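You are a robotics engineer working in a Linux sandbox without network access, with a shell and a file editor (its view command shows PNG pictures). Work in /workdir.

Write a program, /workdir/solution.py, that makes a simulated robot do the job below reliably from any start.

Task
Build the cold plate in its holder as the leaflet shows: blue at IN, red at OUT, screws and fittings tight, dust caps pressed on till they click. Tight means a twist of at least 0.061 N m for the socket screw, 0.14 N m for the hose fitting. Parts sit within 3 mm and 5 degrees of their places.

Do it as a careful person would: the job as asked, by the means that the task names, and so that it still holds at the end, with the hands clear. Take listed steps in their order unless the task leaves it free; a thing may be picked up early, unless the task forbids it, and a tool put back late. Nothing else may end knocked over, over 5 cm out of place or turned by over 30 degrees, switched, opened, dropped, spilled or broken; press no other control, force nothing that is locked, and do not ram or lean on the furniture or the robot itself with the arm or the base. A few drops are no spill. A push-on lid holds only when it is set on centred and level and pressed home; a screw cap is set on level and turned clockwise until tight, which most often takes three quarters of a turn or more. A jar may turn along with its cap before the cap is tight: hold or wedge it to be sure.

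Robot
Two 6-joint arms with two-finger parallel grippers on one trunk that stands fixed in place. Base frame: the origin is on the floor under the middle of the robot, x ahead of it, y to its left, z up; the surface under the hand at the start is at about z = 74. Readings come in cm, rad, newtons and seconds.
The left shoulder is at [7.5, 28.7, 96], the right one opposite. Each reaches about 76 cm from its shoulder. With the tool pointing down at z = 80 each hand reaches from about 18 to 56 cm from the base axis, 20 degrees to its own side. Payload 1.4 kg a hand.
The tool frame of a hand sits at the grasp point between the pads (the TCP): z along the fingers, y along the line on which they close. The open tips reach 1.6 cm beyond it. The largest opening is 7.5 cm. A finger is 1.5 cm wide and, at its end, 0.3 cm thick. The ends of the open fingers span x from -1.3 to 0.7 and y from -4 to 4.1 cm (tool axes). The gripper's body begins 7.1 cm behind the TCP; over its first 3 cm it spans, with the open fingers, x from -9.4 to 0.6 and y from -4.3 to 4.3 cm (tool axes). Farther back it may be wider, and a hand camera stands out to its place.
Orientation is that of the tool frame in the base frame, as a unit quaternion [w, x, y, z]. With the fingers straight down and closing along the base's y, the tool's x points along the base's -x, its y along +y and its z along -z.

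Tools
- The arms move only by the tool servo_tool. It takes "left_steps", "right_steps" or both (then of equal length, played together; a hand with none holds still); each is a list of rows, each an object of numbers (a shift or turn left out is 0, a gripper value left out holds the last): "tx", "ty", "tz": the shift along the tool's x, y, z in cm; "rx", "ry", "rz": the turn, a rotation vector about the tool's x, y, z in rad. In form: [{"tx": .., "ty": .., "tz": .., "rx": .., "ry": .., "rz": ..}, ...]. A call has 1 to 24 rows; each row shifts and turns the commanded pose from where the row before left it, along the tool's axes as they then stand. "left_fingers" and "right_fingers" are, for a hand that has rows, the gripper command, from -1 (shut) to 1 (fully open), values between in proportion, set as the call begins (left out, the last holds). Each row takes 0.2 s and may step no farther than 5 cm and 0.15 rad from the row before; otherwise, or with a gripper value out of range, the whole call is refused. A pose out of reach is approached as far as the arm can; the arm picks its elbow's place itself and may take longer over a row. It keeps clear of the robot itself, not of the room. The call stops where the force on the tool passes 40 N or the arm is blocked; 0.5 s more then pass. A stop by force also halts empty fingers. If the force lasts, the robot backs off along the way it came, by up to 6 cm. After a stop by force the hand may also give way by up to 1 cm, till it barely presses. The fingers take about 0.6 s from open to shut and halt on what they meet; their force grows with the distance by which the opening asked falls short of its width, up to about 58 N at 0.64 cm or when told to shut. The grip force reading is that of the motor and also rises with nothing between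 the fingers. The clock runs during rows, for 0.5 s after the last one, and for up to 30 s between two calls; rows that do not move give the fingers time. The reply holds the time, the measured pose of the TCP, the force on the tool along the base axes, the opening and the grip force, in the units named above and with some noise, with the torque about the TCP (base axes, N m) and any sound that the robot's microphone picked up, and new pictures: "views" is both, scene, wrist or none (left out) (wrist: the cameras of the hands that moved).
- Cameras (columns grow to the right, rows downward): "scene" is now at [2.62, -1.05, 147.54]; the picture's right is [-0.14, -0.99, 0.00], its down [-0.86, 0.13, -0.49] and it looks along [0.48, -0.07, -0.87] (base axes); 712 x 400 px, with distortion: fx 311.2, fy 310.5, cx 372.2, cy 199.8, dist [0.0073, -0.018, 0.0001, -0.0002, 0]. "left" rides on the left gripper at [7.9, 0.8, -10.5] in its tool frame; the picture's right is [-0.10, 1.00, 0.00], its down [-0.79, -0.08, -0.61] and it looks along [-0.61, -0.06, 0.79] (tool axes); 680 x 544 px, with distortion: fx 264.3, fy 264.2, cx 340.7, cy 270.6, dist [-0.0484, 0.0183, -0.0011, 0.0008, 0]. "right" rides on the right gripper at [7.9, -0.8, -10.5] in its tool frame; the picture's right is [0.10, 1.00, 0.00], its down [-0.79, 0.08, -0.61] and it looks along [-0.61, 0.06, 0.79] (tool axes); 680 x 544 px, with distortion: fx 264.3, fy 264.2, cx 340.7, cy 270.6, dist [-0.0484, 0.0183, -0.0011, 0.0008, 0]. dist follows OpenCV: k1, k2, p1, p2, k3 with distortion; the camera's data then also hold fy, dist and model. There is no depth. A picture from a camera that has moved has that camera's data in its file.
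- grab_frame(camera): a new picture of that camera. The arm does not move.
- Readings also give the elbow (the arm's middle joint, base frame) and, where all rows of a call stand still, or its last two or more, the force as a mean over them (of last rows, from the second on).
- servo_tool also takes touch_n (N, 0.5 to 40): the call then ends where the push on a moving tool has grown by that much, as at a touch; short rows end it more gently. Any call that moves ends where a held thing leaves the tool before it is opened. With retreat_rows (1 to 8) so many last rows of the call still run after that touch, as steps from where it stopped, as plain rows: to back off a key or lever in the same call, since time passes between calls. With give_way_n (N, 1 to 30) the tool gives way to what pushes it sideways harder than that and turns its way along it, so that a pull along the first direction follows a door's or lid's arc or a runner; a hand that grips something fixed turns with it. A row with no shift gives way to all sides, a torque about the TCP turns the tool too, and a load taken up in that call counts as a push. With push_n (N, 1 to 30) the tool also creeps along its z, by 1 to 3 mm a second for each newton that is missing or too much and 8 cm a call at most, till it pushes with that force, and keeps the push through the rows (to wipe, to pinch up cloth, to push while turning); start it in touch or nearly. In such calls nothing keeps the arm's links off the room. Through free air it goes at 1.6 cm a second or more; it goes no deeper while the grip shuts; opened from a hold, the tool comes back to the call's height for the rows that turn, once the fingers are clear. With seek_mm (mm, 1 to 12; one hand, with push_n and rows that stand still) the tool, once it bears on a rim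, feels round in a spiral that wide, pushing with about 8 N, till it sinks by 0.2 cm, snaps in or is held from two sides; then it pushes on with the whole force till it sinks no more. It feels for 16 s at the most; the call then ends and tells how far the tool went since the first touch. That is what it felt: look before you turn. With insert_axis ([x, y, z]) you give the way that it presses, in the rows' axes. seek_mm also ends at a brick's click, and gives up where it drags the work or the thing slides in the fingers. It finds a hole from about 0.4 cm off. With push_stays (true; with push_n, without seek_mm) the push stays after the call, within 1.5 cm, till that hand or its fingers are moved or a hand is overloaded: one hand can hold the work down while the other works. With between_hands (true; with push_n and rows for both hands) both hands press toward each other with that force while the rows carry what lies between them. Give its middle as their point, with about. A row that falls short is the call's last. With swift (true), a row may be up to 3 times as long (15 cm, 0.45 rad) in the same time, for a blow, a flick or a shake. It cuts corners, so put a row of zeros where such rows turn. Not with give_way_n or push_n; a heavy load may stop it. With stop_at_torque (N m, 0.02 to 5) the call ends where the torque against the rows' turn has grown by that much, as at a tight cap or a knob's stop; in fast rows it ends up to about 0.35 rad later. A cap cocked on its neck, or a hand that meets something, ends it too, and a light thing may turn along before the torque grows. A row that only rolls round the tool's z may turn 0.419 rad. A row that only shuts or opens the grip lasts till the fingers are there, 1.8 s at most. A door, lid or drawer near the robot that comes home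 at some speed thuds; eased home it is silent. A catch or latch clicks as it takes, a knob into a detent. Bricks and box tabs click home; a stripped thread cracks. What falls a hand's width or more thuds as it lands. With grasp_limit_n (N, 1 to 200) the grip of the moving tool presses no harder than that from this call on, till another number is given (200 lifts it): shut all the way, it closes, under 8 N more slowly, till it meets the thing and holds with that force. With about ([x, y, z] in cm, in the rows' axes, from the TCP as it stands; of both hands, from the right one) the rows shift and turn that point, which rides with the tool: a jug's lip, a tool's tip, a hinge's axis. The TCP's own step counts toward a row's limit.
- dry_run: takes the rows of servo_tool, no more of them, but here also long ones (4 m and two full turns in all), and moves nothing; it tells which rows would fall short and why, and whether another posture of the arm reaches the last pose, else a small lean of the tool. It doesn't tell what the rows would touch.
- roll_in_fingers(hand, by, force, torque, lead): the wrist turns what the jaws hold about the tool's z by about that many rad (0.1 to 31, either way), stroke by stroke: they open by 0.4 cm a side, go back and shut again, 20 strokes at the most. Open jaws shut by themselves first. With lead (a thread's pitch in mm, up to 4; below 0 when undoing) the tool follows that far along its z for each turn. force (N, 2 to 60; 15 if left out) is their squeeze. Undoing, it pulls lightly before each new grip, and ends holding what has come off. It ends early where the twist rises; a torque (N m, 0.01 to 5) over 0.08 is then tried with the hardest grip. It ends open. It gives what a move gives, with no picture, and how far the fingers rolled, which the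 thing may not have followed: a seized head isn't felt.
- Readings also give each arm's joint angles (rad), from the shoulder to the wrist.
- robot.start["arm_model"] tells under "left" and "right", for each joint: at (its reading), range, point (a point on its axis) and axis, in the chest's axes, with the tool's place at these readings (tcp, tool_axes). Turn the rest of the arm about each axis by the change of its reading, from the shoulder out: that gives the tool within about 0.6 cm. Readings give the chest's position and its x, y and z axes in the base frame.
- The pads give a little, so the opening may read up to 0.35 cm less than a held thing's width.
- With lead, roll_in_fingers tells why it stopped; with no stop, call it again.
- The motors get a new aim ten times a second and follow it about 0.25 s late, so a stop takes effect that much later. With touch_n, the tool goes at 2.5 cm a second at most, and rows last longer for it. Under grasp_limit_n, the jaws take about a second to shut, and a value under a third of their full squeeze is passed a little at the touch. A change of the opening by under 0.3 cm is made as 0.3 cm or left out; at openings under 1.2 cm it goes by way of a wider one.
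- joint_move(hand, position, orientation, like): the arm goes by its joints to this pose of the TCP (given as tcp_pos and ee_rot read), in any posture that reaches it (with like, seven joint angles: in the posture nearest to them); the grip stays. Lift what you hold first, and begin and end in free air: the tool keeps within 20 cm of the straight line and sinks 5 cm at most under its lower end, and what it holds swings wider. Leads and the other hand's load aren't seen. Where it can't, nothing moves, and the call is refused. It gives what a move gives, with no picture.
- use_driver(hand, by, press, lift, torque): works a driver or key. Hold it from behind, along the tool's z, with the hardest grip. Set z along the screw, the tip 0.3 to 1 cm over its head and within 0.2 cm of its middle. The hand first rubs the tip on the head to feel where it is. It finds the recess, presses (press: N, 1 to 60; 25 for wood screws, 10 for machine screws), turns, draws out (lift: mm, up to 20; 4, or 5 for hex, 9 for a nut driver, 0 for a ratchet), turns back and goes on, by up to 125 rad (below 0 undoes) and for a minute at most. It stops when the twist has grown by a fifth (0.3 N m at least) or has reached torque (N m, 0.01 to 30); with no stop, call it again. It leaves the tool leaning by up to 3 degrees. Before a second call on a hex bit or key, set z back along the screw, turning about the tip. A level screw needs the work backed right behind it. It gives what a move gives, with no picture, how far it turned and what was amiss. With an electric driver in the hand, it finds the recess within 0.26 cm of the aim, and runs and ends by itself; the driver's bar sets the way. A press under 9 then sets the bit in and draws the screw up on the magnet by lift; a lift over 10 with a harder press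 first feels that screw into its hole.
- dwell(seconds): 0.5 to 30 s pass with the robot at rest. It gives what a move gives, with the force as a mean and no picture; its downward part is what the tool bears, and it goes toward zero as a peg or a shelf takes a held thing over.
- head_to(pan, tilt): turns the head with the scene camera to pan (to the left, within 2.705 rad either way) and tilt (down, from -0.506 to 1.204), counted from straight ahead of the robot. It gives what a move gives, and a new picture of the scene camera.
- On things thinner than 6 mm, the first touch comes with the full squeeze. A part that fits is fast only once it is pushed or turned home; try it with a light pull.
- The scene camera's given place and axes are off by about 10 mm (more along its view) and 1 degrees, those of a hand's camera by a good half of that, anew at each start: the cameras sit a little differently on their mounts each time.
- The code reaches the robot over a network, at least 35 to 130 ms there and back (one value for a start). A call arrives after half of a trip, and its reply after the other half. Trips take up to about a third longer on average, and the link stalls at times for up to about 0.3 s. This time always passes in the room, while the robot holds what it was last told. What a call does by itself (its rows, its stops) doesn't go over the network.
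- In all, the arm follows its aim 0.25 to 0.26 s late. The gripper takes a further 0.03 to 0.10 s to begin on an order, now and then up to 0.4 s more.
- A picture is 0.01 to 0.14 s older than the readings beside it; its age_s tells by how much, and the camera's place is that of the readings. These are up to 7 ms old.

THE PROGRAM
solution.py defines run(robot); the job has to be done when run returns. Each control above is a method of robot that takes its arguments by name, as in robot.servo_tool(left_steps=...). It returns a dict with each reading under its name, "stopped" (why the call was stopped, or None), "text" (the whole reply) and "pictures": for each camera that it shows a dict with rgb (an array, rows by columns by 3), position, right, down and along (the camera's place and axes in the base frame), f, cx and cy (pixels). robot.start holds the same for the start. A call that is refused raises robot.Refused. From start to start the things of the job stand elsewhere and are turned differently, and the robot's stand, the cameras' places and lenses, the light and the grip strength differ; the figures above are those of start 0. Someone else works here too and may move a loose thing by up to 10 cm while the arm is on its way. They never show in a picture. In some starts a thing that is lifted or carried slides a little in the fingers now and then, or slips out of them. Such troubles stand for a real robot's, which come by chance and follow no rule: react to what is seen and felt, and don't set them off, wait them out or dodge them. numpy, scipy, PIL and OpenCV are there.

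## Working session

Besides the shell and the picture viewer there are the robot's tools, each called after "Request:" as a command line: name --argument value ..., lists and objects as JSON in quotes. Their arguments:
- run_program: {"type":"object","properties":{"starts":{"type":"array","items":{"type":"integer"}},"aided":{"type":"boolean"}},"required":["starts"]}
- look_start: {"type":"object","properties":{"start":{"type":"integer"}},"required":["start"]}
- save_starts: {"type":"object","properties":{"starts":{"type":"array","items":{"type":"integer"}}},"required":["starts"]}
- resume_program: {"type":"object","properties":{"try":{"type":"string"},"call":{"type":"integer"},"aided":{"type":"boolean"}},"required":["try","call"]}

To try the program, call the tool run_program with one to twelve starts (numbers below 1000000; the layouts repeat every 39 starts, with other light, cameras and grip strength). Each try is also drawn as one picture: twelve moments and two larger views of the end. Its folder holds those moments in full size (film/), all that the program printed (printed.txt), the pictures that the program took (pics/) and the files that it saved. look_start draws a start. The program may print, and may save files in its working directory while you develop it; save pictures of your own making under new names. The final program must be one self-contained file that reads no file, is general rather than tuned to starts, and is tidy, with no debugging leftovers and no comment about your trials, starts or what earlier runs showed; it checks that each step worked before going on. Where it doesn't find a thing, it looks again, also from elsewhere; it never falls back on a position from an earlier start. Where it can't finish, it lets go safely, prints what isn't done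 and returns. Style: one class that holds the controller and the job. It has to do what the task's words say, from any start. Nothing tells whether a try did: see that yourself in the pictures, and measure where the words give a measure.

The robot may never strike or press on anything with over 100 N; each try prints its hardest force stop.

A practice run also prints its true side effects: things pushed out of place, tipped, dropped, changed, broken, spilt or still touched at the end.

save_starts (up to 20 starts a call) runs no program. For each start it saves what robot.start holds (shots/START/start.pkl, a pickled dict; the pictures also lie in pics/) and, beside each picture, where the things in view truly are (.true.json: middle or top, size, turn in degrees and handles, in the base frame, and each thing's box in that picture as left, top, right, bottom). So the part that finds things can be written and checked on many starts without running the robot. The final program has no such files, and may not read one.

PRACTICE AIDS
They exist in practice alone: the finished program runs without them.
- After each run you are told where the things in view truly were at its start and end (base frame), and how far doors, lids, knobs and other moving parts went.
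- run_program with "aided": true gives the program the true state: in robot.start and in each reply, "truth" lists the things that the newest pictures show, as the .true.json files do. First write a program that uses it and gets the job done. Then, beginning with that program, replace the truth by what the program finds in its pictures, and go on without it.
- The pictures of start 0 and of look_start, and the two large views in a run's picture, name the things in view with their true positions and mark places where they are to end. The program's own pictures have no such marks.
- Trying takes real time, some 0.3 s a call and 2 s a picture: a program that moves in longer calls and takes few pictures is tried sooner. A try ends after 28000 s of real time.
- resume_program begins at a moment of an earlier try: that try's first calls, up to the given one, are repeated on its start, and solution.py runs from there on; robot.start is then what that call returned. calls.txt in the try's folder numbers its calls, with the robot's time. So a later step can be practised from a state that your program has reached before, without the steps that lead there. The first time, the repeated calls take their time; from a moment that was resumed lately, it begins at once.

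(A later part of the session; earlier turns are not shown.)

```bash
cd /workdir && cat src/60_handling.py
```

```text
    # ---- taking and setting down -------------------------------------------------------------

    def comfort(self, hand, T):
        """How well the arm stands with the tool at each pose; minus infinity where it cannot."""
        errors = self.arms[hand].errors
        q = joints_for(hand, pose(-errors[6:9]) @ T) - errors[:6]
        room = joint_room(q)
        return np.where(room > 0.04, 4 * np.minimum(room, 0.3) + 1.5 * np.minimum(q[..., 2], 1.2), -np.inf)

    def ease(self, hand, T, opening, around):
        """How well the hand can work at T and leave it upward; minus infinity where it cannot."""
        if self.comfort(hand, T) < 0 or abs(T[2, 1]) > 0.2:
            return -np.inf
        errors = self.arms[hand].errors
        gap = min(self.clearance(hand, S, opening, around, joints_for(hand, shifted(S, -errors[6:9])) - errors[:6])
                  for S in (T, shifted(T, 3.5 * EZ)))
        return self.comfort(hand, T) + 2.5 * math.sqrt(min(gap, 1.2)) if gap > 0.1 else -np.inf

    def handiness(self, grip, T, around):
        """The ease of mounting a part at T with that grip; the wrist should leave room for the other hand's camera."""
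        tool = T @ grip.hold
        return self.ease(grip.hand, tool, grip.width + 0.6, around) - 2 * max(SIDE[grip.hand] * tool[1, 2] + 0.1, 0)

    def staleness(self, hand, T):
        """How much speaks against gripping at T because the hand has gripped much like that before."""
        near = [S for S in self.arms[hand].tried if norm(S[:3, 3] - T[:3, 3]) < 2]
        return sum(1.2 * math.exp(-norm(offset(S, T)[3:]) / 0.5) for S in near)

    def grips(self, thing, around, goals=None):
        """The grips that a hand can have on a thing where it lies, or else that serve to set it at one of the goals."""
        found, ways, round_ = [], grip_ways(thing), thing.shape.profile and standing(thing)
        for hand, lean in itertools.product(HANDS, np.arange(-0.62, 0.9, 0.05)):
            options = []
            for number, way in enumerate(ways[:1] if goals and round_ else ways):
                hold = inverse(thing.T) @ grip_pose(way.point, way.tips, way.heading, lean)
                poses = np.array(goals or [thing.T]) @ hold
                poses = poses[self.comfort(hand, poses) > 0]
                for play in (1.6, 0.7) if not goals else () if way.flaw else (0.6,):
                    opening = min(way.width + play + 3 * way.skew, 7.5)
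                    merit = max((self.ease(hand, T, opening, around[hand]) for T in poses), default=-np.inf)
                    if merit > 0:
                        merit += play - way.flaw - 0.7 * abs(lean - 0.1) - self.staleness(hand, thing.T @ hold)
                        options.append(SimpleNamespace(merit=merit, hand=hand, way=number, lean=lean, hold=hold, width=way.width,
                                                       opening=opening, flaw=way.flaw, skew=way.skew))
                        break
            found += sorted(options, key=lambda grip: -grip.merit)[:1 if round_ else None]
        return found

    def free_places(self, thing):
        """Poses on the table's free parts, each in many directions, at the base frame's height."""
        x, y = self.holder.T[:2, 3]
        spots = np.array([(x + a, y + b, TABLE + 1, math.hypot(*thing.shape.half)) for a in np.arange(-17, 9, 2.5)
                          for b in np.arange(-36, 42, 2.5)])
        around = self.surroundings("left", without=thing)
        spots = spots[(box_gaps(spots, around.frames, around.halves).min(0) > 2.2) & (spots[:, 0] - spots[:, 3] > x - 19)]
        return np.array([flat(a, b, 0, turn) for a, b, _, _ in spots for turn in np.arange(0, 6.28, 0.262)])

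    def best_grip(self, grips, T, comforts, around):
        """Of the grips that come easiest with the thing at T, the first that is clear there, with its merit."""
        merits = comforts + [grip.merit for grip in grips]
        for k in np.argsort(-merits)[:5]:
            merit = grips[k].merit + self.ease(grips[k].hand, T @ grips[k].hold, grips[k].width + 2.5, around[grips[k].hand])
            if merit > 0:
                return merit, grips[k]
        return -np.inf, None

    def detour(self, thing, starts, goals, around, at_goal):
        """A grip and a place on the table to put the thing: if there is one, a place from which it can reach a goal."""
        free = self.free_places(thing)
        for onward, rest in itertools.product((goals, None), resting_poses(thing)):
            legs = [sorted(starts, key=lambda grip: -grip.merit)[:60]] + ([self.grips(make_thing(thing.kind, rest), at_goal, goals)] if onward else [])
            if not all(legs) or not len(free):
                continue
            places, routes = free @ rest, []
            comforts = [np.array([self.comfort(grip.hand, places @ grip.hold) for grip in leg]) for leg in legs]
            hopes = sum((comfort.T + [grip.merit for grip in leg]).max(1) for comfort, leg in zip(comforts, legs))
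            central = 0 if onward else -0.2 * np.abs(places[:, 1, 3])
            for k in np.argsort(-hopes - central)[:np.isfinite(hopes).sum()]:
                picks = [self.best_grip(leg, places[k], comfort[:, k], around) for comfort, leg in zip(comforts, legs)]
                if all(grip for _, grip in picks):
                    routes.append((sum(merit for merit, _ in picks), picks[0][1], places[k]))
                if len(routes) == 25:
                    break
            if routes:
                return max(routes, key=lambda route: route[0])[1:]
        return None, None

    def plan(self, thing, goals):
        """The best grip on the thing and, unless that serves for a goal, the place to put it down on the way."""
        around, at_goal = ({hand: self.surroundings(hand, spare, thing, alone=True) for hand in HANDS}
                           for spare in (() if thing.shape.profile else self.assembly(), self.assembly()))
        starts = self.grips(thing, around)
        routes = [(grip.merit + self.handiness(grip, goal, at_goal[grip.hand]), grip)
                  for grip in starts if not grip.flaw for goal in goals]
        merit, grip = max(routes, key=lambda route: route[0], default=(-np.inf, None))
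        return (grip, None) if merit > 0 else self.detour(thing, starts, goals, around, at_goal)

    @staticmethod
    def planned_grip(thing, grip):
        way = grip_ways(thing)[grip.way]
        return grip_pose(way.point, way.tips, way.heading, grip.lean)

    def take(self, thing, grip):
        """Picks the thing up; tells if the hand holds it."""
        hand, arm, thing.sure = grip.hand, self.arms[grip.hand], False
        arm.tried.append(self.planned_grip(thing, grip))
        self.park(OTHER[hand])
        self.travel(hand, shifted(arm.tried[-1], 3.5 * EZ), max(grip.opening, 4))
        if not self.find(thing, self.look(hand)):
            return False
        self.set_fingers(hand, grip.opening)
        self.settle(hand, shifted(self.planned_grip(thing, grip), 1.2 * EZ), 0.25, PINCH, 0)
        if not self.find(thing, self.look(hand)):
            return False
        T = self.planned_grip(thing, grip)
        if not self.settle(hand, shifted(T, 0.2 * EZ), 0.12, PINCH, 0):
            raise RuntimeError(f"the fingers do not get round the {thing.kind}")
        self.lower(hand, T[2, 3], 0.4)
        width = self.set_fingers(hand, 0, thing.shape.squeeze)
        if max(grip.width - 0.45, 0.15) < width < grip.width + 0.25 + 3 * grip.skew:
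            arm.held, arm.grip, arm.grasp, grip.origin = thing, grip, inverse(self.tool(hand)) @ thing.T, thing.T
            if width < grip.width + 0.1:
                arm.grasp = squared_up(thing, arm.grasp)
        else:
            self.set_fingers(hand, grip.opening)
        self.slide(hand, shifted(T, 3.5 * EZ), 1.0)
        return arm.held is not None

    def release(self, hand, gap=0.6):
        """Opens the fingers without a jerk and draws the hand up."""
        arm, T = self.arms[hand], self.tool(hand)
        if arm.held:
            self.let_go(hand)
        self.drive(hand, [self.joints(hand) + arm.sag])
        self.set_fingers(hand, self.opening(hand) + gap)
        self.slide(hand, shifted(T, 3.5 * EZ), 1.0)

    def let_go(self, hand):
        """Notes that the held thing stays where it is now, and gives it."""
        arm, thing = self.arms[hand], self.arms[hand].held
        thing.T, arm.held = self.tool(hand) @ arm.grasp, None
        return thing

    def set_down(self, hand, place):
        """Lays the held thing on the table."""
        T = place @ self.arms[hand].grip.hold
        self.travel(hand, shifted(T, 2 * EZ))
        self.settle(hand, shifted(T, 0.4 * EZ), 0.4)
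        if self.lower(hand, T[2, 3] - 0.1, 0.4) > T[2, 3] + 2:
            raise RuntimeError("the hand does not get down to the table")
        self.release(hand, 1.2)

    def line_up(self, hand, hover, eyes, within):
        """Brings the held part to the hover pose, as the cameras of these hands see it.

        A plate that has swung in the fingers is left so: it swings back as it is set down.
        """
        arm, shape = self.arms[hand], self.arms[hand].held.shape
        span, around = 0 if shape.profile else 0.8 * shape.half[0], self.surroundings(hand, self.assembly(), alone=True)
        for attempt in range(6):
            if self.check_grasp(hand, *(self.anchor(eye, self.look(eye)) for eye in eyes)) < 0.35:
                break
            swing = offset(inverse(arm.grip.hold), arm.grasp)[4]
            if shape.half == PLATE and abs(swing) > 0.1:
                arm.grasp = turned_about(arm.grasp, PINCH, -swing * EY)
            if attempt and norm(offset(self.tool(hand) @ arm.grasp, hover) * (1, 1, 0.2, 1, 1, span)) < within * (1.2 + 0.1 * attempt):
                return
            if self.clearance(hand, hover @ inverse(arm.grasp), self.opening(hand), around) < 0:
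                break
            self.settle(hand, hover @ inverse(arm.grasp), within, arm.grasp[:3, 3], span)
        raise RuntimeError(f"the {arm.held.kind} does not line up with its seat")

    def lower(self, hand, height, give=0.8):
        """Lets the tool down to that height, or until it trails its aim by so much; gives the height reached."""
        aimed = reached = self.tool(hand)[2, 3]
        while reached > height + 0.05 and aimed > reached - give:
            step = np.clip(reached - height, 0.25, 0.5)
            self.sink(hand, step)
            aimed, reached = aimed - step, self.tool(hand)[2, 3]
        return reached

    def circle(self, hand, T, radius, push):
        """Goes once round the upright through T, at the height that the tool has, pressing down."""
        T = shifted(T, (self.tool(hand)[2, 3] - T[2, 3]) * EZ)
        steps = [radius * rot(EZ * angle)[:, 0] for angle in np.arange(0, 6.3, 0.52)] + [0]
        self.move(hand, [self.solve(hand, shifted(T, step)) for step in steps], push=push)

    def press(self, hand, force):
        """Presses straight down, ever harder up to that force unless something clicks or slides, and eases off."""
        start = self.tool(hand)
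        for push in np.linspace(6, force, 5):
            gone = offset(start, self.tool(hand))
            if self.clicked or norm(gone[:2]) > 0.7:
                break
            if self.move(hand, [self.solve(hand, shifted(start, gone[2] * EZ))] * 2, 1.5, push=push)["stopped"]:
                break
        self.move(hand, [self.solve(hand, start)], 1.5, push=0)
```

```bash
cd /workdir && cat src/40_motion.py
```

```text
# ----------------------------------------------------------------------------------------------
# The controller and the job
# ----------------------------------------------------------------------------------------------

STIFFNESS = np.array([8000.0, 8000.0, 8000.0, 4000.0, 1000.0, 1000.0])
FRICTION_BAND = np.array([0.0075, 0.014, 0.009, 0.008, 0.007, 0.006])
SWING_PLAY = 0.0025
STROKE_STEP = 0.135
ANY_WAY = 24
INSET = 0.2


class Assembler:
    """Moves the arms, finds the parts and builds the cold plate."""

    def __init__(self, robot):
        self.robot = robot
        self.now = dict(robot.start)
        self.things = []
        self.holder = self.workpiece = None
        self.clicked = False
        self.to_do = ["base", "fins", "gasket", "manifold", "screws", "fittings", "dust caps"]
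        self.arms = {hand: SimpleNamespace(
            aim=self.motors(hand), swing=self.motors(hand)[0], way=np.ones(6), sag=np.zeros(6), band=FRICTION_BAND.copy(),
            errors=ERROR_MEAN.copy(), sightings=[], drift=np.eye(4), held=None, grip=None, grasp=None, tried=[])
            for hand in HANDS}

    # ---- readings ----------------------------------------------------------------------------

    def call(self, control, **arguments):
        reply = getattr(self.robot, control)(**arguments)
        self.now.update(reply)
        self.clicked = self.clicked or any(sound in str(reply.get("heard")) for sound in ("snap", "click"))
        return reply

    def motors(self, hand):
        """The motors' angles, made to agree with the tool position, which is read more finely."""
        T = pose(self.now[hand + "_tcp_pos"], Rotation.from_quat(np.roll(self.now[hand + "_ee_rot"], -1)).as_matrix())
        q = np.delete(self.now[hand + "_joint angles"], 2)
        J = jacobian(hand, q) * np.array([[100], [100], [100], [1000], [1000], [1000]])
        miss = offset(forward(hand, q), T) * (100, 100, 100, 1000, 1000, 1000)
        return q + np.linalg.solve(J.T @ J + 1e6 * np.eye(6), J.T @ miss)

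    def joints(self, hand):
        """The joint angles; the first joint follows its motor only once its play is taken up."""
        arm, q = self.arms[hand], self.motors(hand)
        q[0] = arm.swing = np.clip(arm.swing, q[0] - SWING_PLAY, q[0] + SWING_PLAY)
        return q

    def tool(self, hand, q=None):
        arm = self.arms[hand]
        return arm.drift @ true_tool(hand, self.joints(hand) if q is None else q, arm.errors)[0]

    def opening(self, hand):
        return self.now[hand + "_grip_width"]

    def solve(self, hand, T):
        """The joint readings at which the true tool stands at T."""
        arm = self.arms[hand]
        T = inverse(arm.drift) @ T
        q = joints_for(hand, T) - arm.errors[:6]
        for _ in range(2):
            slopes = true_tool(hand, np.clip(q, JOINT_LOW, JOINT_HIGH), arm.errors)[1]
            q = joints_for(hand, nudged(T, -slopes[:, 6:] @ arm.errors[6:])) - arm.errors[:6]
        return q

    # ---- motion ------------------------------------------------------------------------------

    def drive(self, hand, aims, pace=3.0, **options):
        """Sends the commanded joint angles through the aims, by pace cm a row at most."""
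        arm, path = self.arms[hand], [self.arms[hand].aim]
        for aim in aims:
            probes = [forward(hand, q) for q in np.linspace(path[-1], aim, 7)]
            steps = 6 * np.array([offset(A, B) for A, B in itertools.pairwise(probes)])
            count = int(max(norm(steps[:, :3]).max() / pace, norm(steps[:, 3:]).max() / 0.144)) + 1
            path += list(np.linspace(path[-1], aim, count + 1)[1:])
        for first in range(0, len(path) - 1, 24):
            part = path[first:first + 25]
            steps = [inverse(forward(hand, a)) @ forward(hand, b) for a, b in itertools.pairwise(part)]
            rows = [dict(zip(("tx", "ty", "tz", "rx", "ry", "rz"), offset(np.eye(4), D).tolist())) for D in steps]
            reply = self.call("servo_tool", **{hand + "_steps": rows}, **options)
            arm.aim = part[-1]
            if reply["stopped"]:
                arm.aim = self.joints(hand)
                break
        if arm.held and ("left the tool" in str(reply["stopped"]) or self.opening(hand) < 0.3 * arm.grip.width):
            raise RuntimeError(f"the {self.let_go(hand).kind} has slipped out of the fingers")
        return reply

    def move(self, hand, path, pace=3.0, push=None, shove=0, **options):
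        """Takes the joints along a path, leading each by the lag that its friction is known to cause.

        With push (N) the tool is in touch with something, and the soft joints are wound up to press down so hard,
        and sideways with the force shove.
        """
        arm, aims = self.arms[hand], []
        last, aim, moved = self.joints(hand), arm.aim, np.zeros(6, bool)
        for q in path:
            turning = (q - last) * arm.way < -0.0008
            moving = turning | ((q - last) * arm.way > 0.0003) | (push is not None)
            arm.swing = last[0] if turning[0] else arm.swing
            arm.way = np.where(turning, -arm.way, arm.way)
            aim = np.where(moving, q + arm.sag + arm.band * arm.way, aim)
            last, moved = np.where(moving, q, last), moved | moving
            aims.append(aim + (shove - (push or 0) * EZ) @ jacobian(hand, q)[:3] / STIFFNESS)
        reply = self.drive(hand, aims, pace, **options)
        if push is None and not reply["stopped"]:
            short = np.clip(last - self.joints(hand), -0.03, 0.03) * moved
            arm.sag = np.clip(arm.sag + 0.5 * short, -0.07, 0.07)
            arm.band = np.clip(arm.band + 0.1 * short * arm.way, 0.6 * FRICTION_BAND, 1.3 * FRICTION_BAND)
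        return reply

    def slide(self, hand, T, pace=1.5, **options):
        """Moves the tool to T in a straight line."""
        start = self.tool(hand)
        step = offset(start, T)
        count = int(max(norm(step[:3]) / (0.8 * pace), norm(step[3:]) / 0.11)) + 1
        path = [self.solve(hand, nudged(start, step * k / count)) for k in range(1, count + 1)]
        return self.move(hand, path, max(pace, 3.0), **options)

    def settle(self, hand, T, within=0.06, point=(0.0, 0.0, 0.0), span=3.0):
        """Comes down to T in short strokes, all alike, until a point of the tool lands within so many cm of its place.

        A turn about the vertical counts with the lever span.
        """
        path = [self.solve(hand, shifted(T, height * EZ)) for height in (0.6, 0.3, 0)]
        way = np.where(np.abs(path[2] - path[0]) > 0.0006, np.sign(path[2] - path[0]), 1)
        for attempt in range(10):
            self.move(hand, [path[0] - 0.005 * way] + path)
            miss = offset(self.tool(hand) @ pose(point), T @ pose(point))
            if norm(miss * (1, 1, 0.3, 1, 1, span)) < within * (1 + 0.1 * attempt):
                return True
        return False

    def sink(self, hand, depth):
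        """Goes on straight down from where the tool has come to rest, leaving the friction of its joints as it is."""
        arm, T = self.arms[hand], self.tool(hand)
        lead = arm.aim - self.solve(hand, T)
        self.drive(hand, [self.solve(hand, shifted(T, -d * EZ)) + lead for d in np.linspace(0, depth, int(depth / 0.2) + 2)[1:]])

    def set_fingers(self, hand, opening, force=200, width=0.0):
        """Opens the fingers so wide, or shuts them with a limited force on a width, and gives the opening reached."""
        order = {hand + "_fingers": float(np.clip(opening / 3.75 - 1, -1, 1)), "grasp_limit_n": force}
        for _ in range(4):
            before = self.opening(hand)
            self.drive(hand, [self.arms[hand].aim] * 2, **order)
            if min(abs(self.opening(hand) - before), abs(self.opening(hand) - opening - width) - 0.15) < 0.04:
                break
        return self.opening(hand)

    # ---- keeping clear -----------------------------------------------------------------------

    def balls(self, hand, q, T, opening):
        arm = self.arms[hand]
        local = hand_balls(hand, opening)
        return np.vstack([np.c_[apply(T, local[:, :3]), local[:, 3]],
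                          arm_balls(hand, q + arm.errors[:6]) + np.r_[arm.errors[6:9], 0]])

    def surroundings(self, hand, spare=(), without=None, alone=False):
        """What a hand has to keep off. Its fingers may come near the things to spare; alone, the other arm is away.

        If the other hand holds a part, it needs room to let that down.
        """
        gone = [arm.held for arm in self.arms.values()] + [without]
        boxes = [(thing.T @ frame, half, thing in spare) for thing in self.things if thing not in gone
                 for frame, half in thing.boxes]
        boxes += [(shifted(frame, self.arms[hand].errors[6:9]), half, False) for frame, half in ROBOT_BOXES]
        frames, halves, spared = map(np.array, zip(*boxes))
        other = OTHER[hand]
        balls = self.balls(other, self.joints(other), self.tool(other), self.opening(other))
        if self.arms[other].held:
            balls = np.vstack([balls, balls[FINGER_BALLS:] - (0, 0, 2.5, 0)])
        return SimpleNamespace(frames=frames, halves=halves, spared=spared, balls=balls[:0] if alone else balls)

    def clearance(self, hand, T, opening, around, q=None):
        """The least gap (cm) round the hand with the tool at T; below zero where the arm cannot stand so."""
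        q = self.solve(hand, T) if q is None else q
        if joint_room(q) < 0:
            return joint_room(q) - 10
        balls = self.balls(hand, q, T, opening)
        gaps = box_gaps(balls, around.frames, around.halves)
        gaps[around.spared, :FINGER_BALLS] = np.inf
        between = norm(balls[:, None, :3] - around.balls[:, :3]) - balls[:, 3:] - around.balls[:, 3]
        return min(gaps.min(), between.min(initial=99) - 2.5, (balls[TIP_BALLS:, 2] - balls[TIP_BALLS:, 3]).min() - TABLE)

    def risk(self, hand, path, around):
        """By how much hand and load fall short of a safe margin along the joint path; near its ends less will do."""
        arm = self.arms[hand]

        def gap(q):
            T = self.tool(hand, q)
            least = self.clearance(hand, T, self.opening(hand), around, np.clip(q, JOINT_LOW, JOINT_HIGH))
            if not arm.held:
                return least
            load = apply(T @ arm.grasp, np.vstack(box_hulls(arm.held.boxes, 0)))
            return min(least, load[:, 2].min() - TABLE, box_gaps(np.c_[load, np.zeros(len(load))], around.frames, around.halves).min())
        probes = np.vstack([np.linspace(a, b, int(np.abs(b - a).max() / 0.05) + 2) for a, b in itertools.pairwise(path)])
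        gaps, way = np.array([gap(q) for q in probes]), np.r_[0, np.cumsum(norm(np.diff(probes, axis=0)))]
        margins = np.minimum(gaps[0] + 6 * way, gaps[-1] + 6 * (way[-1] - way)) - 0.2
        return np.max(np.minimum(margins, 4) - gaps) if gaps.min() > min(margins.min(), 0.1) else np.inf

    def raised(self, hand, T, height):
        """Joints for a pose over T at that height, drawn toward the shoulder where the reach is short."""
        inward = unit((6 - T[0, 3], 30 * SIDE[hand] - T[1, 3], 0))
        lift = max(height - T[2, 3], 0)
        options = [self.solve(hand, shifted(T, lift * (EZ + k * inward))) for k in (0, 0.25, -0.25, 0.5)]
        return np.clip(max(options, key=lambda q: min(joint_room(q), 0)), JOINT_LOW, JOINT_HIGH)

    def route(self, hand, T):
        """A joint path to T and its risk: over the top of everything but no higher than need be, backing off first if it has to."""
        self.arms[hand].drift = np.eye(4)
        start, here, goal, around = self.joints(hand), self.tool(hand), self.solve(hand, T), self.surroundings(hand)
        exits = [here] + [shifted(here, 8 * way) for way in (-here[:3, 2], SIDE[hand] * EY + 0.3 * EZ, 0.3 * EZ - EX)]
        best, least = None, np.inf
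        for first, height in itertools.product(exits, TABLE + np.array([6, 9, 13, 18, 24, 30])):
            path = [] if first is here else [self.raised(hand, first, 0)]
            path += [self.raised(hand, end, height) for end in (first, T) if end[2, 3] < height] + [goal]
            if joint_room(goal) > -0.08 and least > 0.3 and (risk := self.risk(hand, [start] + path, around)) < least - 0.3:
                best, least = path, risk
        return best, least

    def travel(self, hand, T, opening=None):
        """Takes the tool to T by the safest route, the more slowly the less room there is."""
        arm, (path, risk) = self.arms[hand], self.route(hand, T)
        options = {} if opening is None else {hand + "_fingers": min(opening / 3.75 - 1, 1.0)}
        if not path or self.move(hand, path, 2.0 if risk > 1 else 3.0 if arm.held else 4.0, **options)["stopped"]:
            raise RuntimeError(f"the {hand} arm has no free way to {T[:3, 3].round(1)}")

    def park(self, hand):
        s = SIDE[hand]
        T = pose((22, 45 * s, 102), attitude(0.7 * s, 0.35))
        if norm(offset(self.tool(hand), T)) > 4:
            self.travel(hand, T)

    def bearing(self, hand, point):
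        return math.atan2(point[1] - 30 * SIDE[hand], point[0] - 6)
```

```bash
cd /workdir && cat src/50_sight.py src/55_survey.py
```

```text
    # ---- seeing ------------------------------------------------------------------------------

    def look(self, hand):
        """A new view from a hand's camera, with the grippers masked out."""
        arm = self.arms[hand]
        view = make_view(self.call("grab_frame", camera=hand)["pictures"][hand])
        view.q, view.opening = self.joints(hand), self.opening(hand)
        self.place_view(hand, view)
        self.mask(view, self.tool(OTHER[hand]), gripper_hulls(self.opening(OTHER[hand])))
        if arm.held:
            arm.held.T = view.tool @ arm.grasp
        return view

    def place_view(self, hand, view):
        errors = self.arms[hand].errors
        view.tool = self.arms[hand].drift @ true_tool(hand, view.q, errors)[0]
        view.T = view.tool @ camera_mount(hand, errors)
        view.hidden[4:-4, 4:-4] = 0
        self.mask(view, view.tool, gripper_hulls(view.opening))

    @staticmethod
    def mask(view, T, hulls):
        for hull in hulls:
            points = apply(T, hull)
            pixels = project(view, points[(points - view.T[:3, 3]) @ view.T[:3, 2] > 1])
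            if len(pixels) > 2:
                outline = cv2.convexHull(np.rint(pixels).astype(np.int32))
                cv2.fillConvexPoly(view.hidden, outline, 255)
                cv2.polylines(view.hidden, [outline], True, 255, 3)

    def outlook(self, hand, point, heading, lean, distance):
        """The clear tool pose nearest to that heading and lean from which the camera sees the point past the fingers."""
        radial = self.bearing(hand, point)
        for share, extra in sorted(itertools.product((1, 0.7, 0.4, 0), (0, 0.15, -0.15, 0.3, -0.3, 0.5, -0.5, 0.7, -0.7)),
                                   key=lambda option: abs(option[1]) - option[0]):
            T = pose(point, attitude(radial + share * wrap(heading - radial), lean + extra)) @ pose((-2.5, 0, -distance))
            if self.solve(hand, T)[2] > 0.7 and self.clearance(hand, T, 7.5, self.surroundings(hand)) > 2.5:
                return T
        return None

    def vantage(self, hand, point, wish, distance, subject=None):
        """Takes a hand's camera to where it sees the point, along the line of sight that wish rates best; tells if it could."""
        around = self.surroundings(hand)
        boxes = [(t.T @ frame, half) for t in self.things if t is not subject for frame, half in t.boxes]
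        options = itertools.product(self.bearing(hand, point) + np.arange(-1.2, 1.3, 0.3), np.arange(-0.5, 1, 0.15),
                                    ((-0.2, 0), (-0.45, 0), (-0.3, 0.55), (-0.3, -0.55)), (1, 1.2, 1.5, 1.9, 2.4))
        sights, poses = zip(*((attitude(heading, lean) @ unit((*ray, 1)) * distance * stretch, pose(point, attitude(heading, lean)))
                              for heading, lean, ray, stretch in options))
        sights, poses = np.array(sights), np.array(poses) @ pose(-CAMERA)
        poses[:, :3, 3] -= sights
        merits = (wish(unit(sights)) - norm(sights) / distance + 0.25 * self.comfort(hand, poses)
                  - 0.06 * norm(joints_for(hand, poses) - self.joints(hand)))
        radii, barred = around.balls[:, 3] + np.where(np.arange(len(around.balls)) < FINGER_BALLS, 0.1, 0.8), []
        for k in np.argsort(-merits)[:np.isfinite(merits).sum()]:
            line = point - np.outer(np.arange(2, norm(sights[k])), unit(sights[k]))
            if (len(barred) < 8 and all(norm(offset(T, poses[k])) > 5 for T in barred)
                    and np.all(norm(line[:, None] - around.balls[:, :3]) > radii)
                    and obstructed(point - sights[k], ring_edge(point + 0.2 * EZ, 0.6, ANY, 6)[:, :3], boxes).mean() < 0.4
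                    and self.clearance(hand, poses[k], 7.5, around) > 2):
                if self.route(hand, poses[k])[0]:
                    self.travel(hand, poses[k], 7.5)
                    return True
                barred.append(poses[k])
        return False

    def witness(self, hand, point):
        """Brings a hand's camera to see the point across the other one's line of sight; tells if it could."""
        other = self.tool(OTHER[hand])
        return self.vantage(hand, point, lambda rays: 1.5 * np.abs(rays @ other[:3, 1]) - 2 * np.maximum(rays[:, 2] + 0.5, 0),
                            17, self.arms[OTHER[hand]].held)

    def calibrate(self, hand):
        """Learns where the camera and the fingers truly are, from views of the fingers and of the holder."""
        arm, centre, views = self.arms[hand], self.holder.T[:3, 3], []
        radial = self.bearing(hand, centre)
        for turn, lean, distance, aside in ((0, 0.3, 19, 0), (0.3, 0.1, 14, 12), (1.2, 0.5, 13, 0), (0.4, 0.85, 14, 0),
                                            (-0.6, 0.8, 14, 0), (-1.2, 0.4, 13, 0), (-0.3, 0.4, 12, -6), (0, 0.5, 11, 0)):
            T = self.outlook(hand, centre + EY * aside * SIDE[hand], radial + turn * SIDE[hand], lean, distance)
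            if T is not None:
                self.travel(hand, T)
                views.append(self.look(hand))
        self.calibrate_mount(hand, views)
        for view in views + views[:2]:
            self.place_view(hand, view)
            guesses = [nudged(self.holder.T, np.r_[np.zeros(5), turn]) for turn in (0, 0.05, -0.05, 0.1, -0.1)]
            guesses = [T for _, T in sweep(view, guesses, holder_outline, 5)] if len(arm.sightings) < 3 else guesses
            fits = [fit_pose([view], T, holder_outline, (2, 2, 2, 0.1, 0.1, 0.1), (14, 8, 4, 2, 2)) for T in guesses[:2]]
            fit = max(fits, key=lambda fit: fit.score, default=None)
            if fit and fit.score > 0.6 and fit.count > 120 and not any(s.q is view.q for s in arm.sightings):
                self.learn(hand, view, fit, self.holder.T)
        if len(arm.sightings) < 5:
            raise RuntimeError(f"the {hand} camera does not make out the holder")

    def calibrate_mount(self, hand, views):
        """The fingers stay dark in every view while the background changes, so the brightest pixels outline them."""
        edges = finger_outline(views[0].opening)
        first = views[0]
        picture = dict(rgb=200 * np.sort([view.image for view in views], 0)[len(views) // 2:].mean(0),
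                       f=first.f[0], fy=first.f[1], cx=first.c[0], cy=first.c[1], dist=first.dist)
        view = make_view(picture, camera_mount(hand, ERROR_MEAN))
        view.q = None
        guesses = sweep(view, [pose(view.T[:3, 2] * depth) for depth in np.arange(-1.5, 1.6, 0.3)], lambda eye: edges, 2.2)
        fits = [fit_pose([view], T, lambda eye: edges, (1, 1, 1, 0.02, 0.02, 0.02), (14, 8, 4, 2, 2)) for _, T in guesses[:4]]
        fit = max(fits, key=lambda fit: fit.score)
        if fit.score < 0.6:
            raise RuntimeError(f"the {hand} camera does not make out its fingers")
        self.learn(hand, view, fit, np.eye(4))

    def learn(self, hand, view, fit, T):
        """Adds a sighting of something that is known to stand at T, and fits the arm's errors to all sightings."""
        arm = self.arms[hand]
        arm.sightings.append(SimpleNamespace(q=view.q, relative=inverse(view.T) @ fit.T, T=T,
                                             noise=np.linalg.inv(fit.info + 1e-3 * np.eye(6))))
        for _ in range(3):
            info = np.diag(ERROR_SPREAD ** -2.0)
            pull = info @ (ERROR_MEAN - arm.errors)
            for sighting in arm.sightings:
                tool, slopes = np.eye(4), np.zeros((6, len(ERROR_MEAN)))
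                if sighting.q is not None:
                    tool, slopes = true_tool(hand, sighting.q, arm.errors)
                camera = tool @ camera_mount(hand, arm.errors)
                seen = camera @ sighting.relative
                J = lever(seen[:3, 3] - tool[:3, 3]) @ slopes
                J[:, -6:] = lever(seen[:3, 3] - camera[:3, 3]) @ np.kron(np.eye(2), tool[:3, :3])
                weighted = np.linalg.solve(sighting.noise + 1e-6 * J[:, :6] @ J[:, :6].T, J).T
                info, pull = info + weighted @ J, pull + weighted @ offset(seen, sighting.T)
            arm.errors = arm.errors + np.linalg.solve(info, pull)

    def outline(self, *things, at=None):
        """The outline of the things, in the first one's frame, less what other things hide."""
        into, pieces = inverse(things[0].T), []
        for thing in things:
            local = inverse(thing.T if at is None else at)
            boxes = [(local @ t.T @ frame, half) for t in self.things if t is not thing for frame, half in t.boxes]
            pieces.append((thing.shape, into @ thing.T, [box for box in boxes if norm(box[0][:3, 3]) < 13]))

        def edges_from(eye):
            found = []
            for shape, T, boxes in pieces:
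                local = apply(inverse(T), eye)
                edges = shape.outline(local)
                edges = edges[~obstructed(local, edges[:, :3], boxes)] if boxes else edges
                found.append(np.hstack([apply(T, edges[:, :3]), edges[:, 3:6] @ T[:3, :3].T,
                                        edges[:, 6:9] @ T[:3, :3].T, edges[:, 9:]]))
            return np.vstack(found)
        return edges_from

    def anchor(self, hand, view, point=None):
        """Puts a view right by the holder and its topmost plate, and with it the arm's place, unless it is of a point elsewhere."""
        arm, T = self.arms[hand], self.holder.T
        if point is not None and norm(point - T[:3, 3]) > 10:
            return view
        plate = sorted((t for t in self.assembly() if t.shape.half == PLATE), key=lambda t: t.T[2, 3])[-1:]
        outline, spread = self.outline(self.holder, *plate), (0.1, 0.1, 0.1, 0.004, 0.004, 0.004)
        fit = fit_pose([view], T, outline, spread, (8, 4, 2, 2))
        if fit.score < 0.7:
            shifts = np.array(list(itertools.product(np.arange(-0.9, 0.91, 0.1), repeat=3)))
            guess = shifted(T, shifts[scan([view], T, outline, shifts).argmax()])
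            fit = max(fit, fit_pose([view], guess, outline, np.multiply(spread, 2), (12, 8, 4, 2, 2)), key=lambda fit: fit.score)
        for thing in [self.holder] + plate:
            if thing in plate:
                fit = fit_pose([view], thing.T, self.outline(thing), (0.05, 0.05, 0.02, 0.001, 0.001, 0.005), (3, 2))
            if fit.score > 0.45 and fit.count > 40:
                fix = thing.T @ inverse(fit.T)
                arm.drift, view.T, view.tool = fix @ arm.drift, fix @ view.T, fix @ view.tool
        if arm.held:
            arm.held.T = view.tool @ arm.grasp
        return view

    def match(self, thing, views, guesses, radius, spread, basis=np.eye(6)):
        """The best fit of a thing to the views, from guesses that may be so many cm off in the last view."""
        return best_fit(views, guesses, thing.shape, radius, spread, basis, lambda T: self.outline(thing, at=T))

    def find(self, thing, view):
        """Refines where a loose thing lies; tells if it is still there."""
        fit = self.match(thing, [view], [thing.T], 0.4, (0.12, 0.12, 0.12, 0.01, 0.01, 0.05))
        if fit.score > 0.4:
            thing.T = fit.T
        return fit.score > 0.4

    def check_grasp(self, hand, *views):
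        """Measures how the held part sits in the fingers, and gives the fit's score; the last view is the hand's own.

        It can slide and turn only in the plane of the pads. One view tells little about depth, so it changes
        the grasp only where the part has plainly slid.
        """
        arm, tool = self.arms[hand], views[-1].tool
        pinch, outline = apply(tool, PINCH), self.outline(arm.held)
        basis = lever(arm.held.T[:3, 3] - pinch) @ np.kron(np.eye(2), tool[:3, :3])
        loose = (0.2, 0.05, 0.2, 0.03, 0.1, 0.02)
        fit = fit_pose(views, arm.held.T, outline, loose if len(views) > 1 else (0.02, 0.02, 0.02, 0.01, 0.015, 0.01),
                       (4, 3, 2, 2), basis)
        if fit.score < (0.7 if len(views) > 1 else 0.45):
            steps = np.arange(-0.72, 0.73, 0.06)
            shifts, slides = np.array(list(itertools.product(steps, [0], steps))) @ tool[:3, :3].T, []
            for turn in np.arange(-0.48, 0.49, 0.04):
                T = turned_about(arm.held.T, pinch, tool[:3, 1] * turn)
                merits = scan(views, T, arm.held.shape.outline, shifts) - 0.1 * (norm(shifts) + abs(turn))
                slides.append((merits.max(), shifted(T, shifts[merits.argmax()])))
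            for _, T in sorted(slides, key=lambda slide: -slide[0])[:3]:
                slid = fit_pose(views, T, outline, loose, (3, 2, 2), basis)
                fit = slid if slid.score > fit.score + (0.05 if len(views) > 1 else 0.15) else fit
        if fit.score > 0.35:
            arm.held.T, arm.grasp = fit.T, inverse(tool) @ fit.T
        return fit.score


    # ---- finding things ----------------------------------------------------------------------

    def find_bench(self):
        """Finds the holder, and with it what is bolted round it, and the two leaflets, from the head's camera."""
        level = np.eye(6)[:, (0, 1, 5)]
        for pan, tilt in ((0.05, 0.95), (0.4, 0.8), (-0.4, 0.8)):
            views = [make_view(self.call("head_to", pan=pan, tilt=tilt)["pictures"]["scene"])]
            fits = [best_fit(views, [flat(x, y, TABLE, turn) for turn in (0, 0.05, -0.05)], SHAPES["bench"], 7, (2, 2, 0.1), level)
                    for x in (36, 47, 58) for y in (-18, -6, 6, 18)]
            fit = max(fits, key=lambda fit: fit.score - (fit.T[0, 3] > REACH))
            if fit.score > 0.5:
                break
        else:
            raise RuntimeError("the holder is not to be seen")
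        self.holder = make_thing("holder", fit.T)
        self.holder.fitted = True
        self.things = [self.holder, make_thing("fixtures", fit.T, FIXTURES)]
        for y, facing in ((25, 0), (-23, math.pi)):
            guesses = [fit.T @ flat(x, y, z, facing + turn) for x in (18, 27) for z in (-2.5, 0, 2.5)
                       for turn in np.arange(-0.3, 0.31, 0.03)]
            T = best_fit(views, guesses, SHAPES["leaflet"], 10, (2, 2, 2, 0.02, 0.02, 0.1)).T
            self.things.append(make_thing("leaflet", flat(*on_level(views[0].T[:3, 3], T[:3, 3], TABLE), yaw_of(T[:3, 0]))))

    def traces(self, kind, view, points):
        """For each point: how much the view shows the colour of such a part there, and if no known thing would explain it."""
        hues, (bare, plain) = SHAPES[kind].hues, (SimpleNamespace(**{**vars(view), "hidden": view.hidden.copy()}) for _ in range(2))
        for thing in self.things:
            self.mask(bare, thing.T, box_hulls(thing.boxes, 1.2 if thing.kind == "leaflet" else 0.2))
            self.mask(plain, thing.T, box_hulls(COLOURED.get(thing.kind, thing.boxes), 0.4))
        pixels = project(view, apply(self.holder.T, BENCH[::4, ::4]))
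        table = sample(view.image, pixels)[sample(bare.hidden, pixels, 255) == 0]
        cue = colour_cue(view.image / (np.median(table, 0) + 0.01 if len(table) > 12 else 1), hues)
        pixels = project(view, points)
        return sample(cue, pixels), sample((plain if hues else bare).hidden, pixels, 255) == 0

    def spots(self, kind, views):
        """How strongly, and where, the views show traces of such a part."""
        shape, total, weight = SHAPES[kind], 0 * BENCH[..., 0], 3e-4
        grid = apply(self.holder.T, BENCH + (1.0 if shape.hues else 0.3) * EZ)
        for view in views:
            cue, unexplained = self.traces(kind, view, grid)
            trust = unexplained / norm(grid - view.T[:3, 3]) ** 2
            total, weight = total + trust * cue, weight + trust
        evidence, found = cv2.GaussianBlur(total / weight, (0, 0), max(0.5 * shape.half[0], 0.6) / BENCH_STEP), []
        while evidence.max() > 0.06 and len(found) < PARTS[kind] + 2:
            found.append((evidence.max(), grid[np.unravel_index(evidence.argmax(), evidence.shape)]))
            evidence[norm(grid - found[-1][1]) < shape.half[0] + 1.7] = 0
        return found

    def identify(self, kind, guesses, views):
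        """Fits a part near the guesses to the two views that show that place best."""
        thing = make_thing(kind, guesses[0])
        points = ring_edge(middle(thing), thing.shape.half[0] + 1, ANY)[:, :3]
        boxes = [(t.T @ frame, half) for t in self.things for frame, half in t.boxes]

        def merit(view):
            shown = (sample(view.hidden, project(view, points), 255) == 0) & ~obstructed(view.T[:3, 3], points, boxes)
            sight = view.T[:3, 3] - middle(thing)
            return shown.mean() ** 2 * sight[2] / norm(sight) ** 2
        best = [view for view in sorted(views, key=merit)[-2:] if merit(view) >= 0.4 * max(map(merit, views))]
        return self.match(thing, best, guesses, 0.7 + 0.5 * thing.shape.half[0], RESTING)

    def survey(self, views):
        """Looks in the views for every part that is not accounted for, and makes sure of each from near."""
        for kind, count in PARTS.items():
            if len(self.known(kind)) >= count:
                continue
            places = [(evidence, likely_poses(kind, spot, self.floor(spot))) for evidence, spot in self.spots(kind, views)]
            if kind == "screw":
                places += [(0.25, [self.holder.T @ pose((x, y, 0.35))]) for x, y in RACK_HOLES]
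            fits = [self.identify(kind, guesses, views) for _, guesses in places]
            for fit, (evidence, _) in zip(fits, places):
                fit.score += 1.5 * min(evidence - 0.3, 0) * (kind != "manifold") + 0.1 * fit.sign
            for fit in sorted(fits, key=lambda fit: -fit.score):
                if fit.score > 0.2 and len(self.known(kind)) < count:
                    self.things.append(make_thing(kind, fit.T))
                    self.inspect(self.things[-1])

    def overview(self, hand, points, distance=15):
        """Views from high over the points."""
        self.park(OTHER[hand])
        views = []
        for point in points:
            outlooks = (self.outlook(hand, point, 0, -0.2, distance + more) for more in (0, -3, 3, 6))
            T = next((T for T in outlooks if T is not None), None)
            if T is not None:
                self.travel(hand, T, 7.5)
                views.append(self.look(hand))
        return views

    def beat(self, hand):
        """The points over which a hand's camera takes in its half of the bench."""
        return apply(self.holder.T, [(x, y * SIDE[hand] + 3, 0) for x, y in ((4, 10), (-12, 10), (-12, 32), (4, 32))])

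    def close_views(self, thing, guesses=None, slope=1.0):
        """Two views of a thing from the nearer hand, looking down by that sine; the second from aside, toward one of its ends."""
        centre, reach = middle(thing), thing.shape.half[0]
        hand, centre[2] = nearer_hand(centre), max(centre[2], self.floor(centre))
        self.park(OTHER[hand])
        if not self.vantage(hand, centre, lambda rays: -2 * np.abs(rays[:, 2] + slope) / slope ** 2, 15.5 + 0.7 * reach, thing):
            return []
        views = [self.anchor(hand, self.look(hand), centre)]
        first = unit(centre - views[0].T[:3, 3])
        axis = (self.match(thing, views, guesses, 1.5, RESTING) if guesses else thing).T[:3, 2]
        if self.vantage(hand, centre, lambda rays: (4 * np.minimum(norm(rays - first), 0.6 / slope) - np.abs(rays[:, 2] + slope)
                                                    + 2 * np.minimum(np.abs(rays @ axis), 0.55)), 16 + reach, thing):
            views.append(self.anchor(hand, self.look(hand), centre))
        return views

    def inspect(self, thing):
        """Measures how a loose thing lies, and forgets it if it is not there."""
        guesses = [thing.T] + likely_poses(thing.kind, middle(thing), self.floor(middle(thing)))
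        views = self.close_views(thing, guesses if thing.shape.profile else None)
        fit = self.match(thing, views, guesses, 1.5, (0.5, 0.5, 0.3, 0.06, 0.06, 0.2))
        self.things.remove(thing)
        seen = make_thing(thing.kind, fit.T)
        if views and thing.kind == "screw" and not standing(seen) and self.floor(middle(seen)) == TABLE:
            body = apply(fit.T, np.vstack(box_hulls(thing.boxes, 0)))
            fit.score *= min(5 * max(np.mean(np.multiply(*self.traces("screw", view, body))) for view in views), 1.4)
        if fit.score > 0.45 and all(norm(middle(seen) - middle(t)) > 0.7 for t in self.things if t.shape and not t.fitted):
            thing.T, thing.sure = fit.T, True
            self.things.append(thing)

    def locate(self, kind):
        """The loose parts of a kind, each measured where it lies now. One that has gone is sought nearby, then all over."""
        for thing in self.known(kind):
            if not thing.fitted and not thing.sure:
                self.inspect(thing)
                if not thing.sure:
                    spot = middle(thing) * (1, 1, 0) + TABLE * EZ
                    self.survey(self.overview(nearer_hand(spot), [spot + 4 * EX, spot - 7 * EX]))
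        for distance, shift in ((15, 0), (11, 3), (11, -3)):
            if all(thing.fitted for thing in self.known(kind)):
                self.survey([view for hand in HANDS for view in self.overview(hand, self.beat(hand) + shift * EX, distance)])
        return [thing for thing in self.known(kind) if not thing.fitted]

    def known(self, kind):
        return [thing for thing in self.things if thing.kind == kind]

    def assembly(self):
        return [thing for thing in self.things if thing.fitted]

    def floor(self, spot):
        """The height of what a loose part rests on at that spot."""
        return max([TABLE] + [t.T[2, 3] + t.shape.height for t in self.things
                              if t.fitted and np.all(np.abs(apply(inverse(t.T), spot)[:2]) < t.shape.half)])
```

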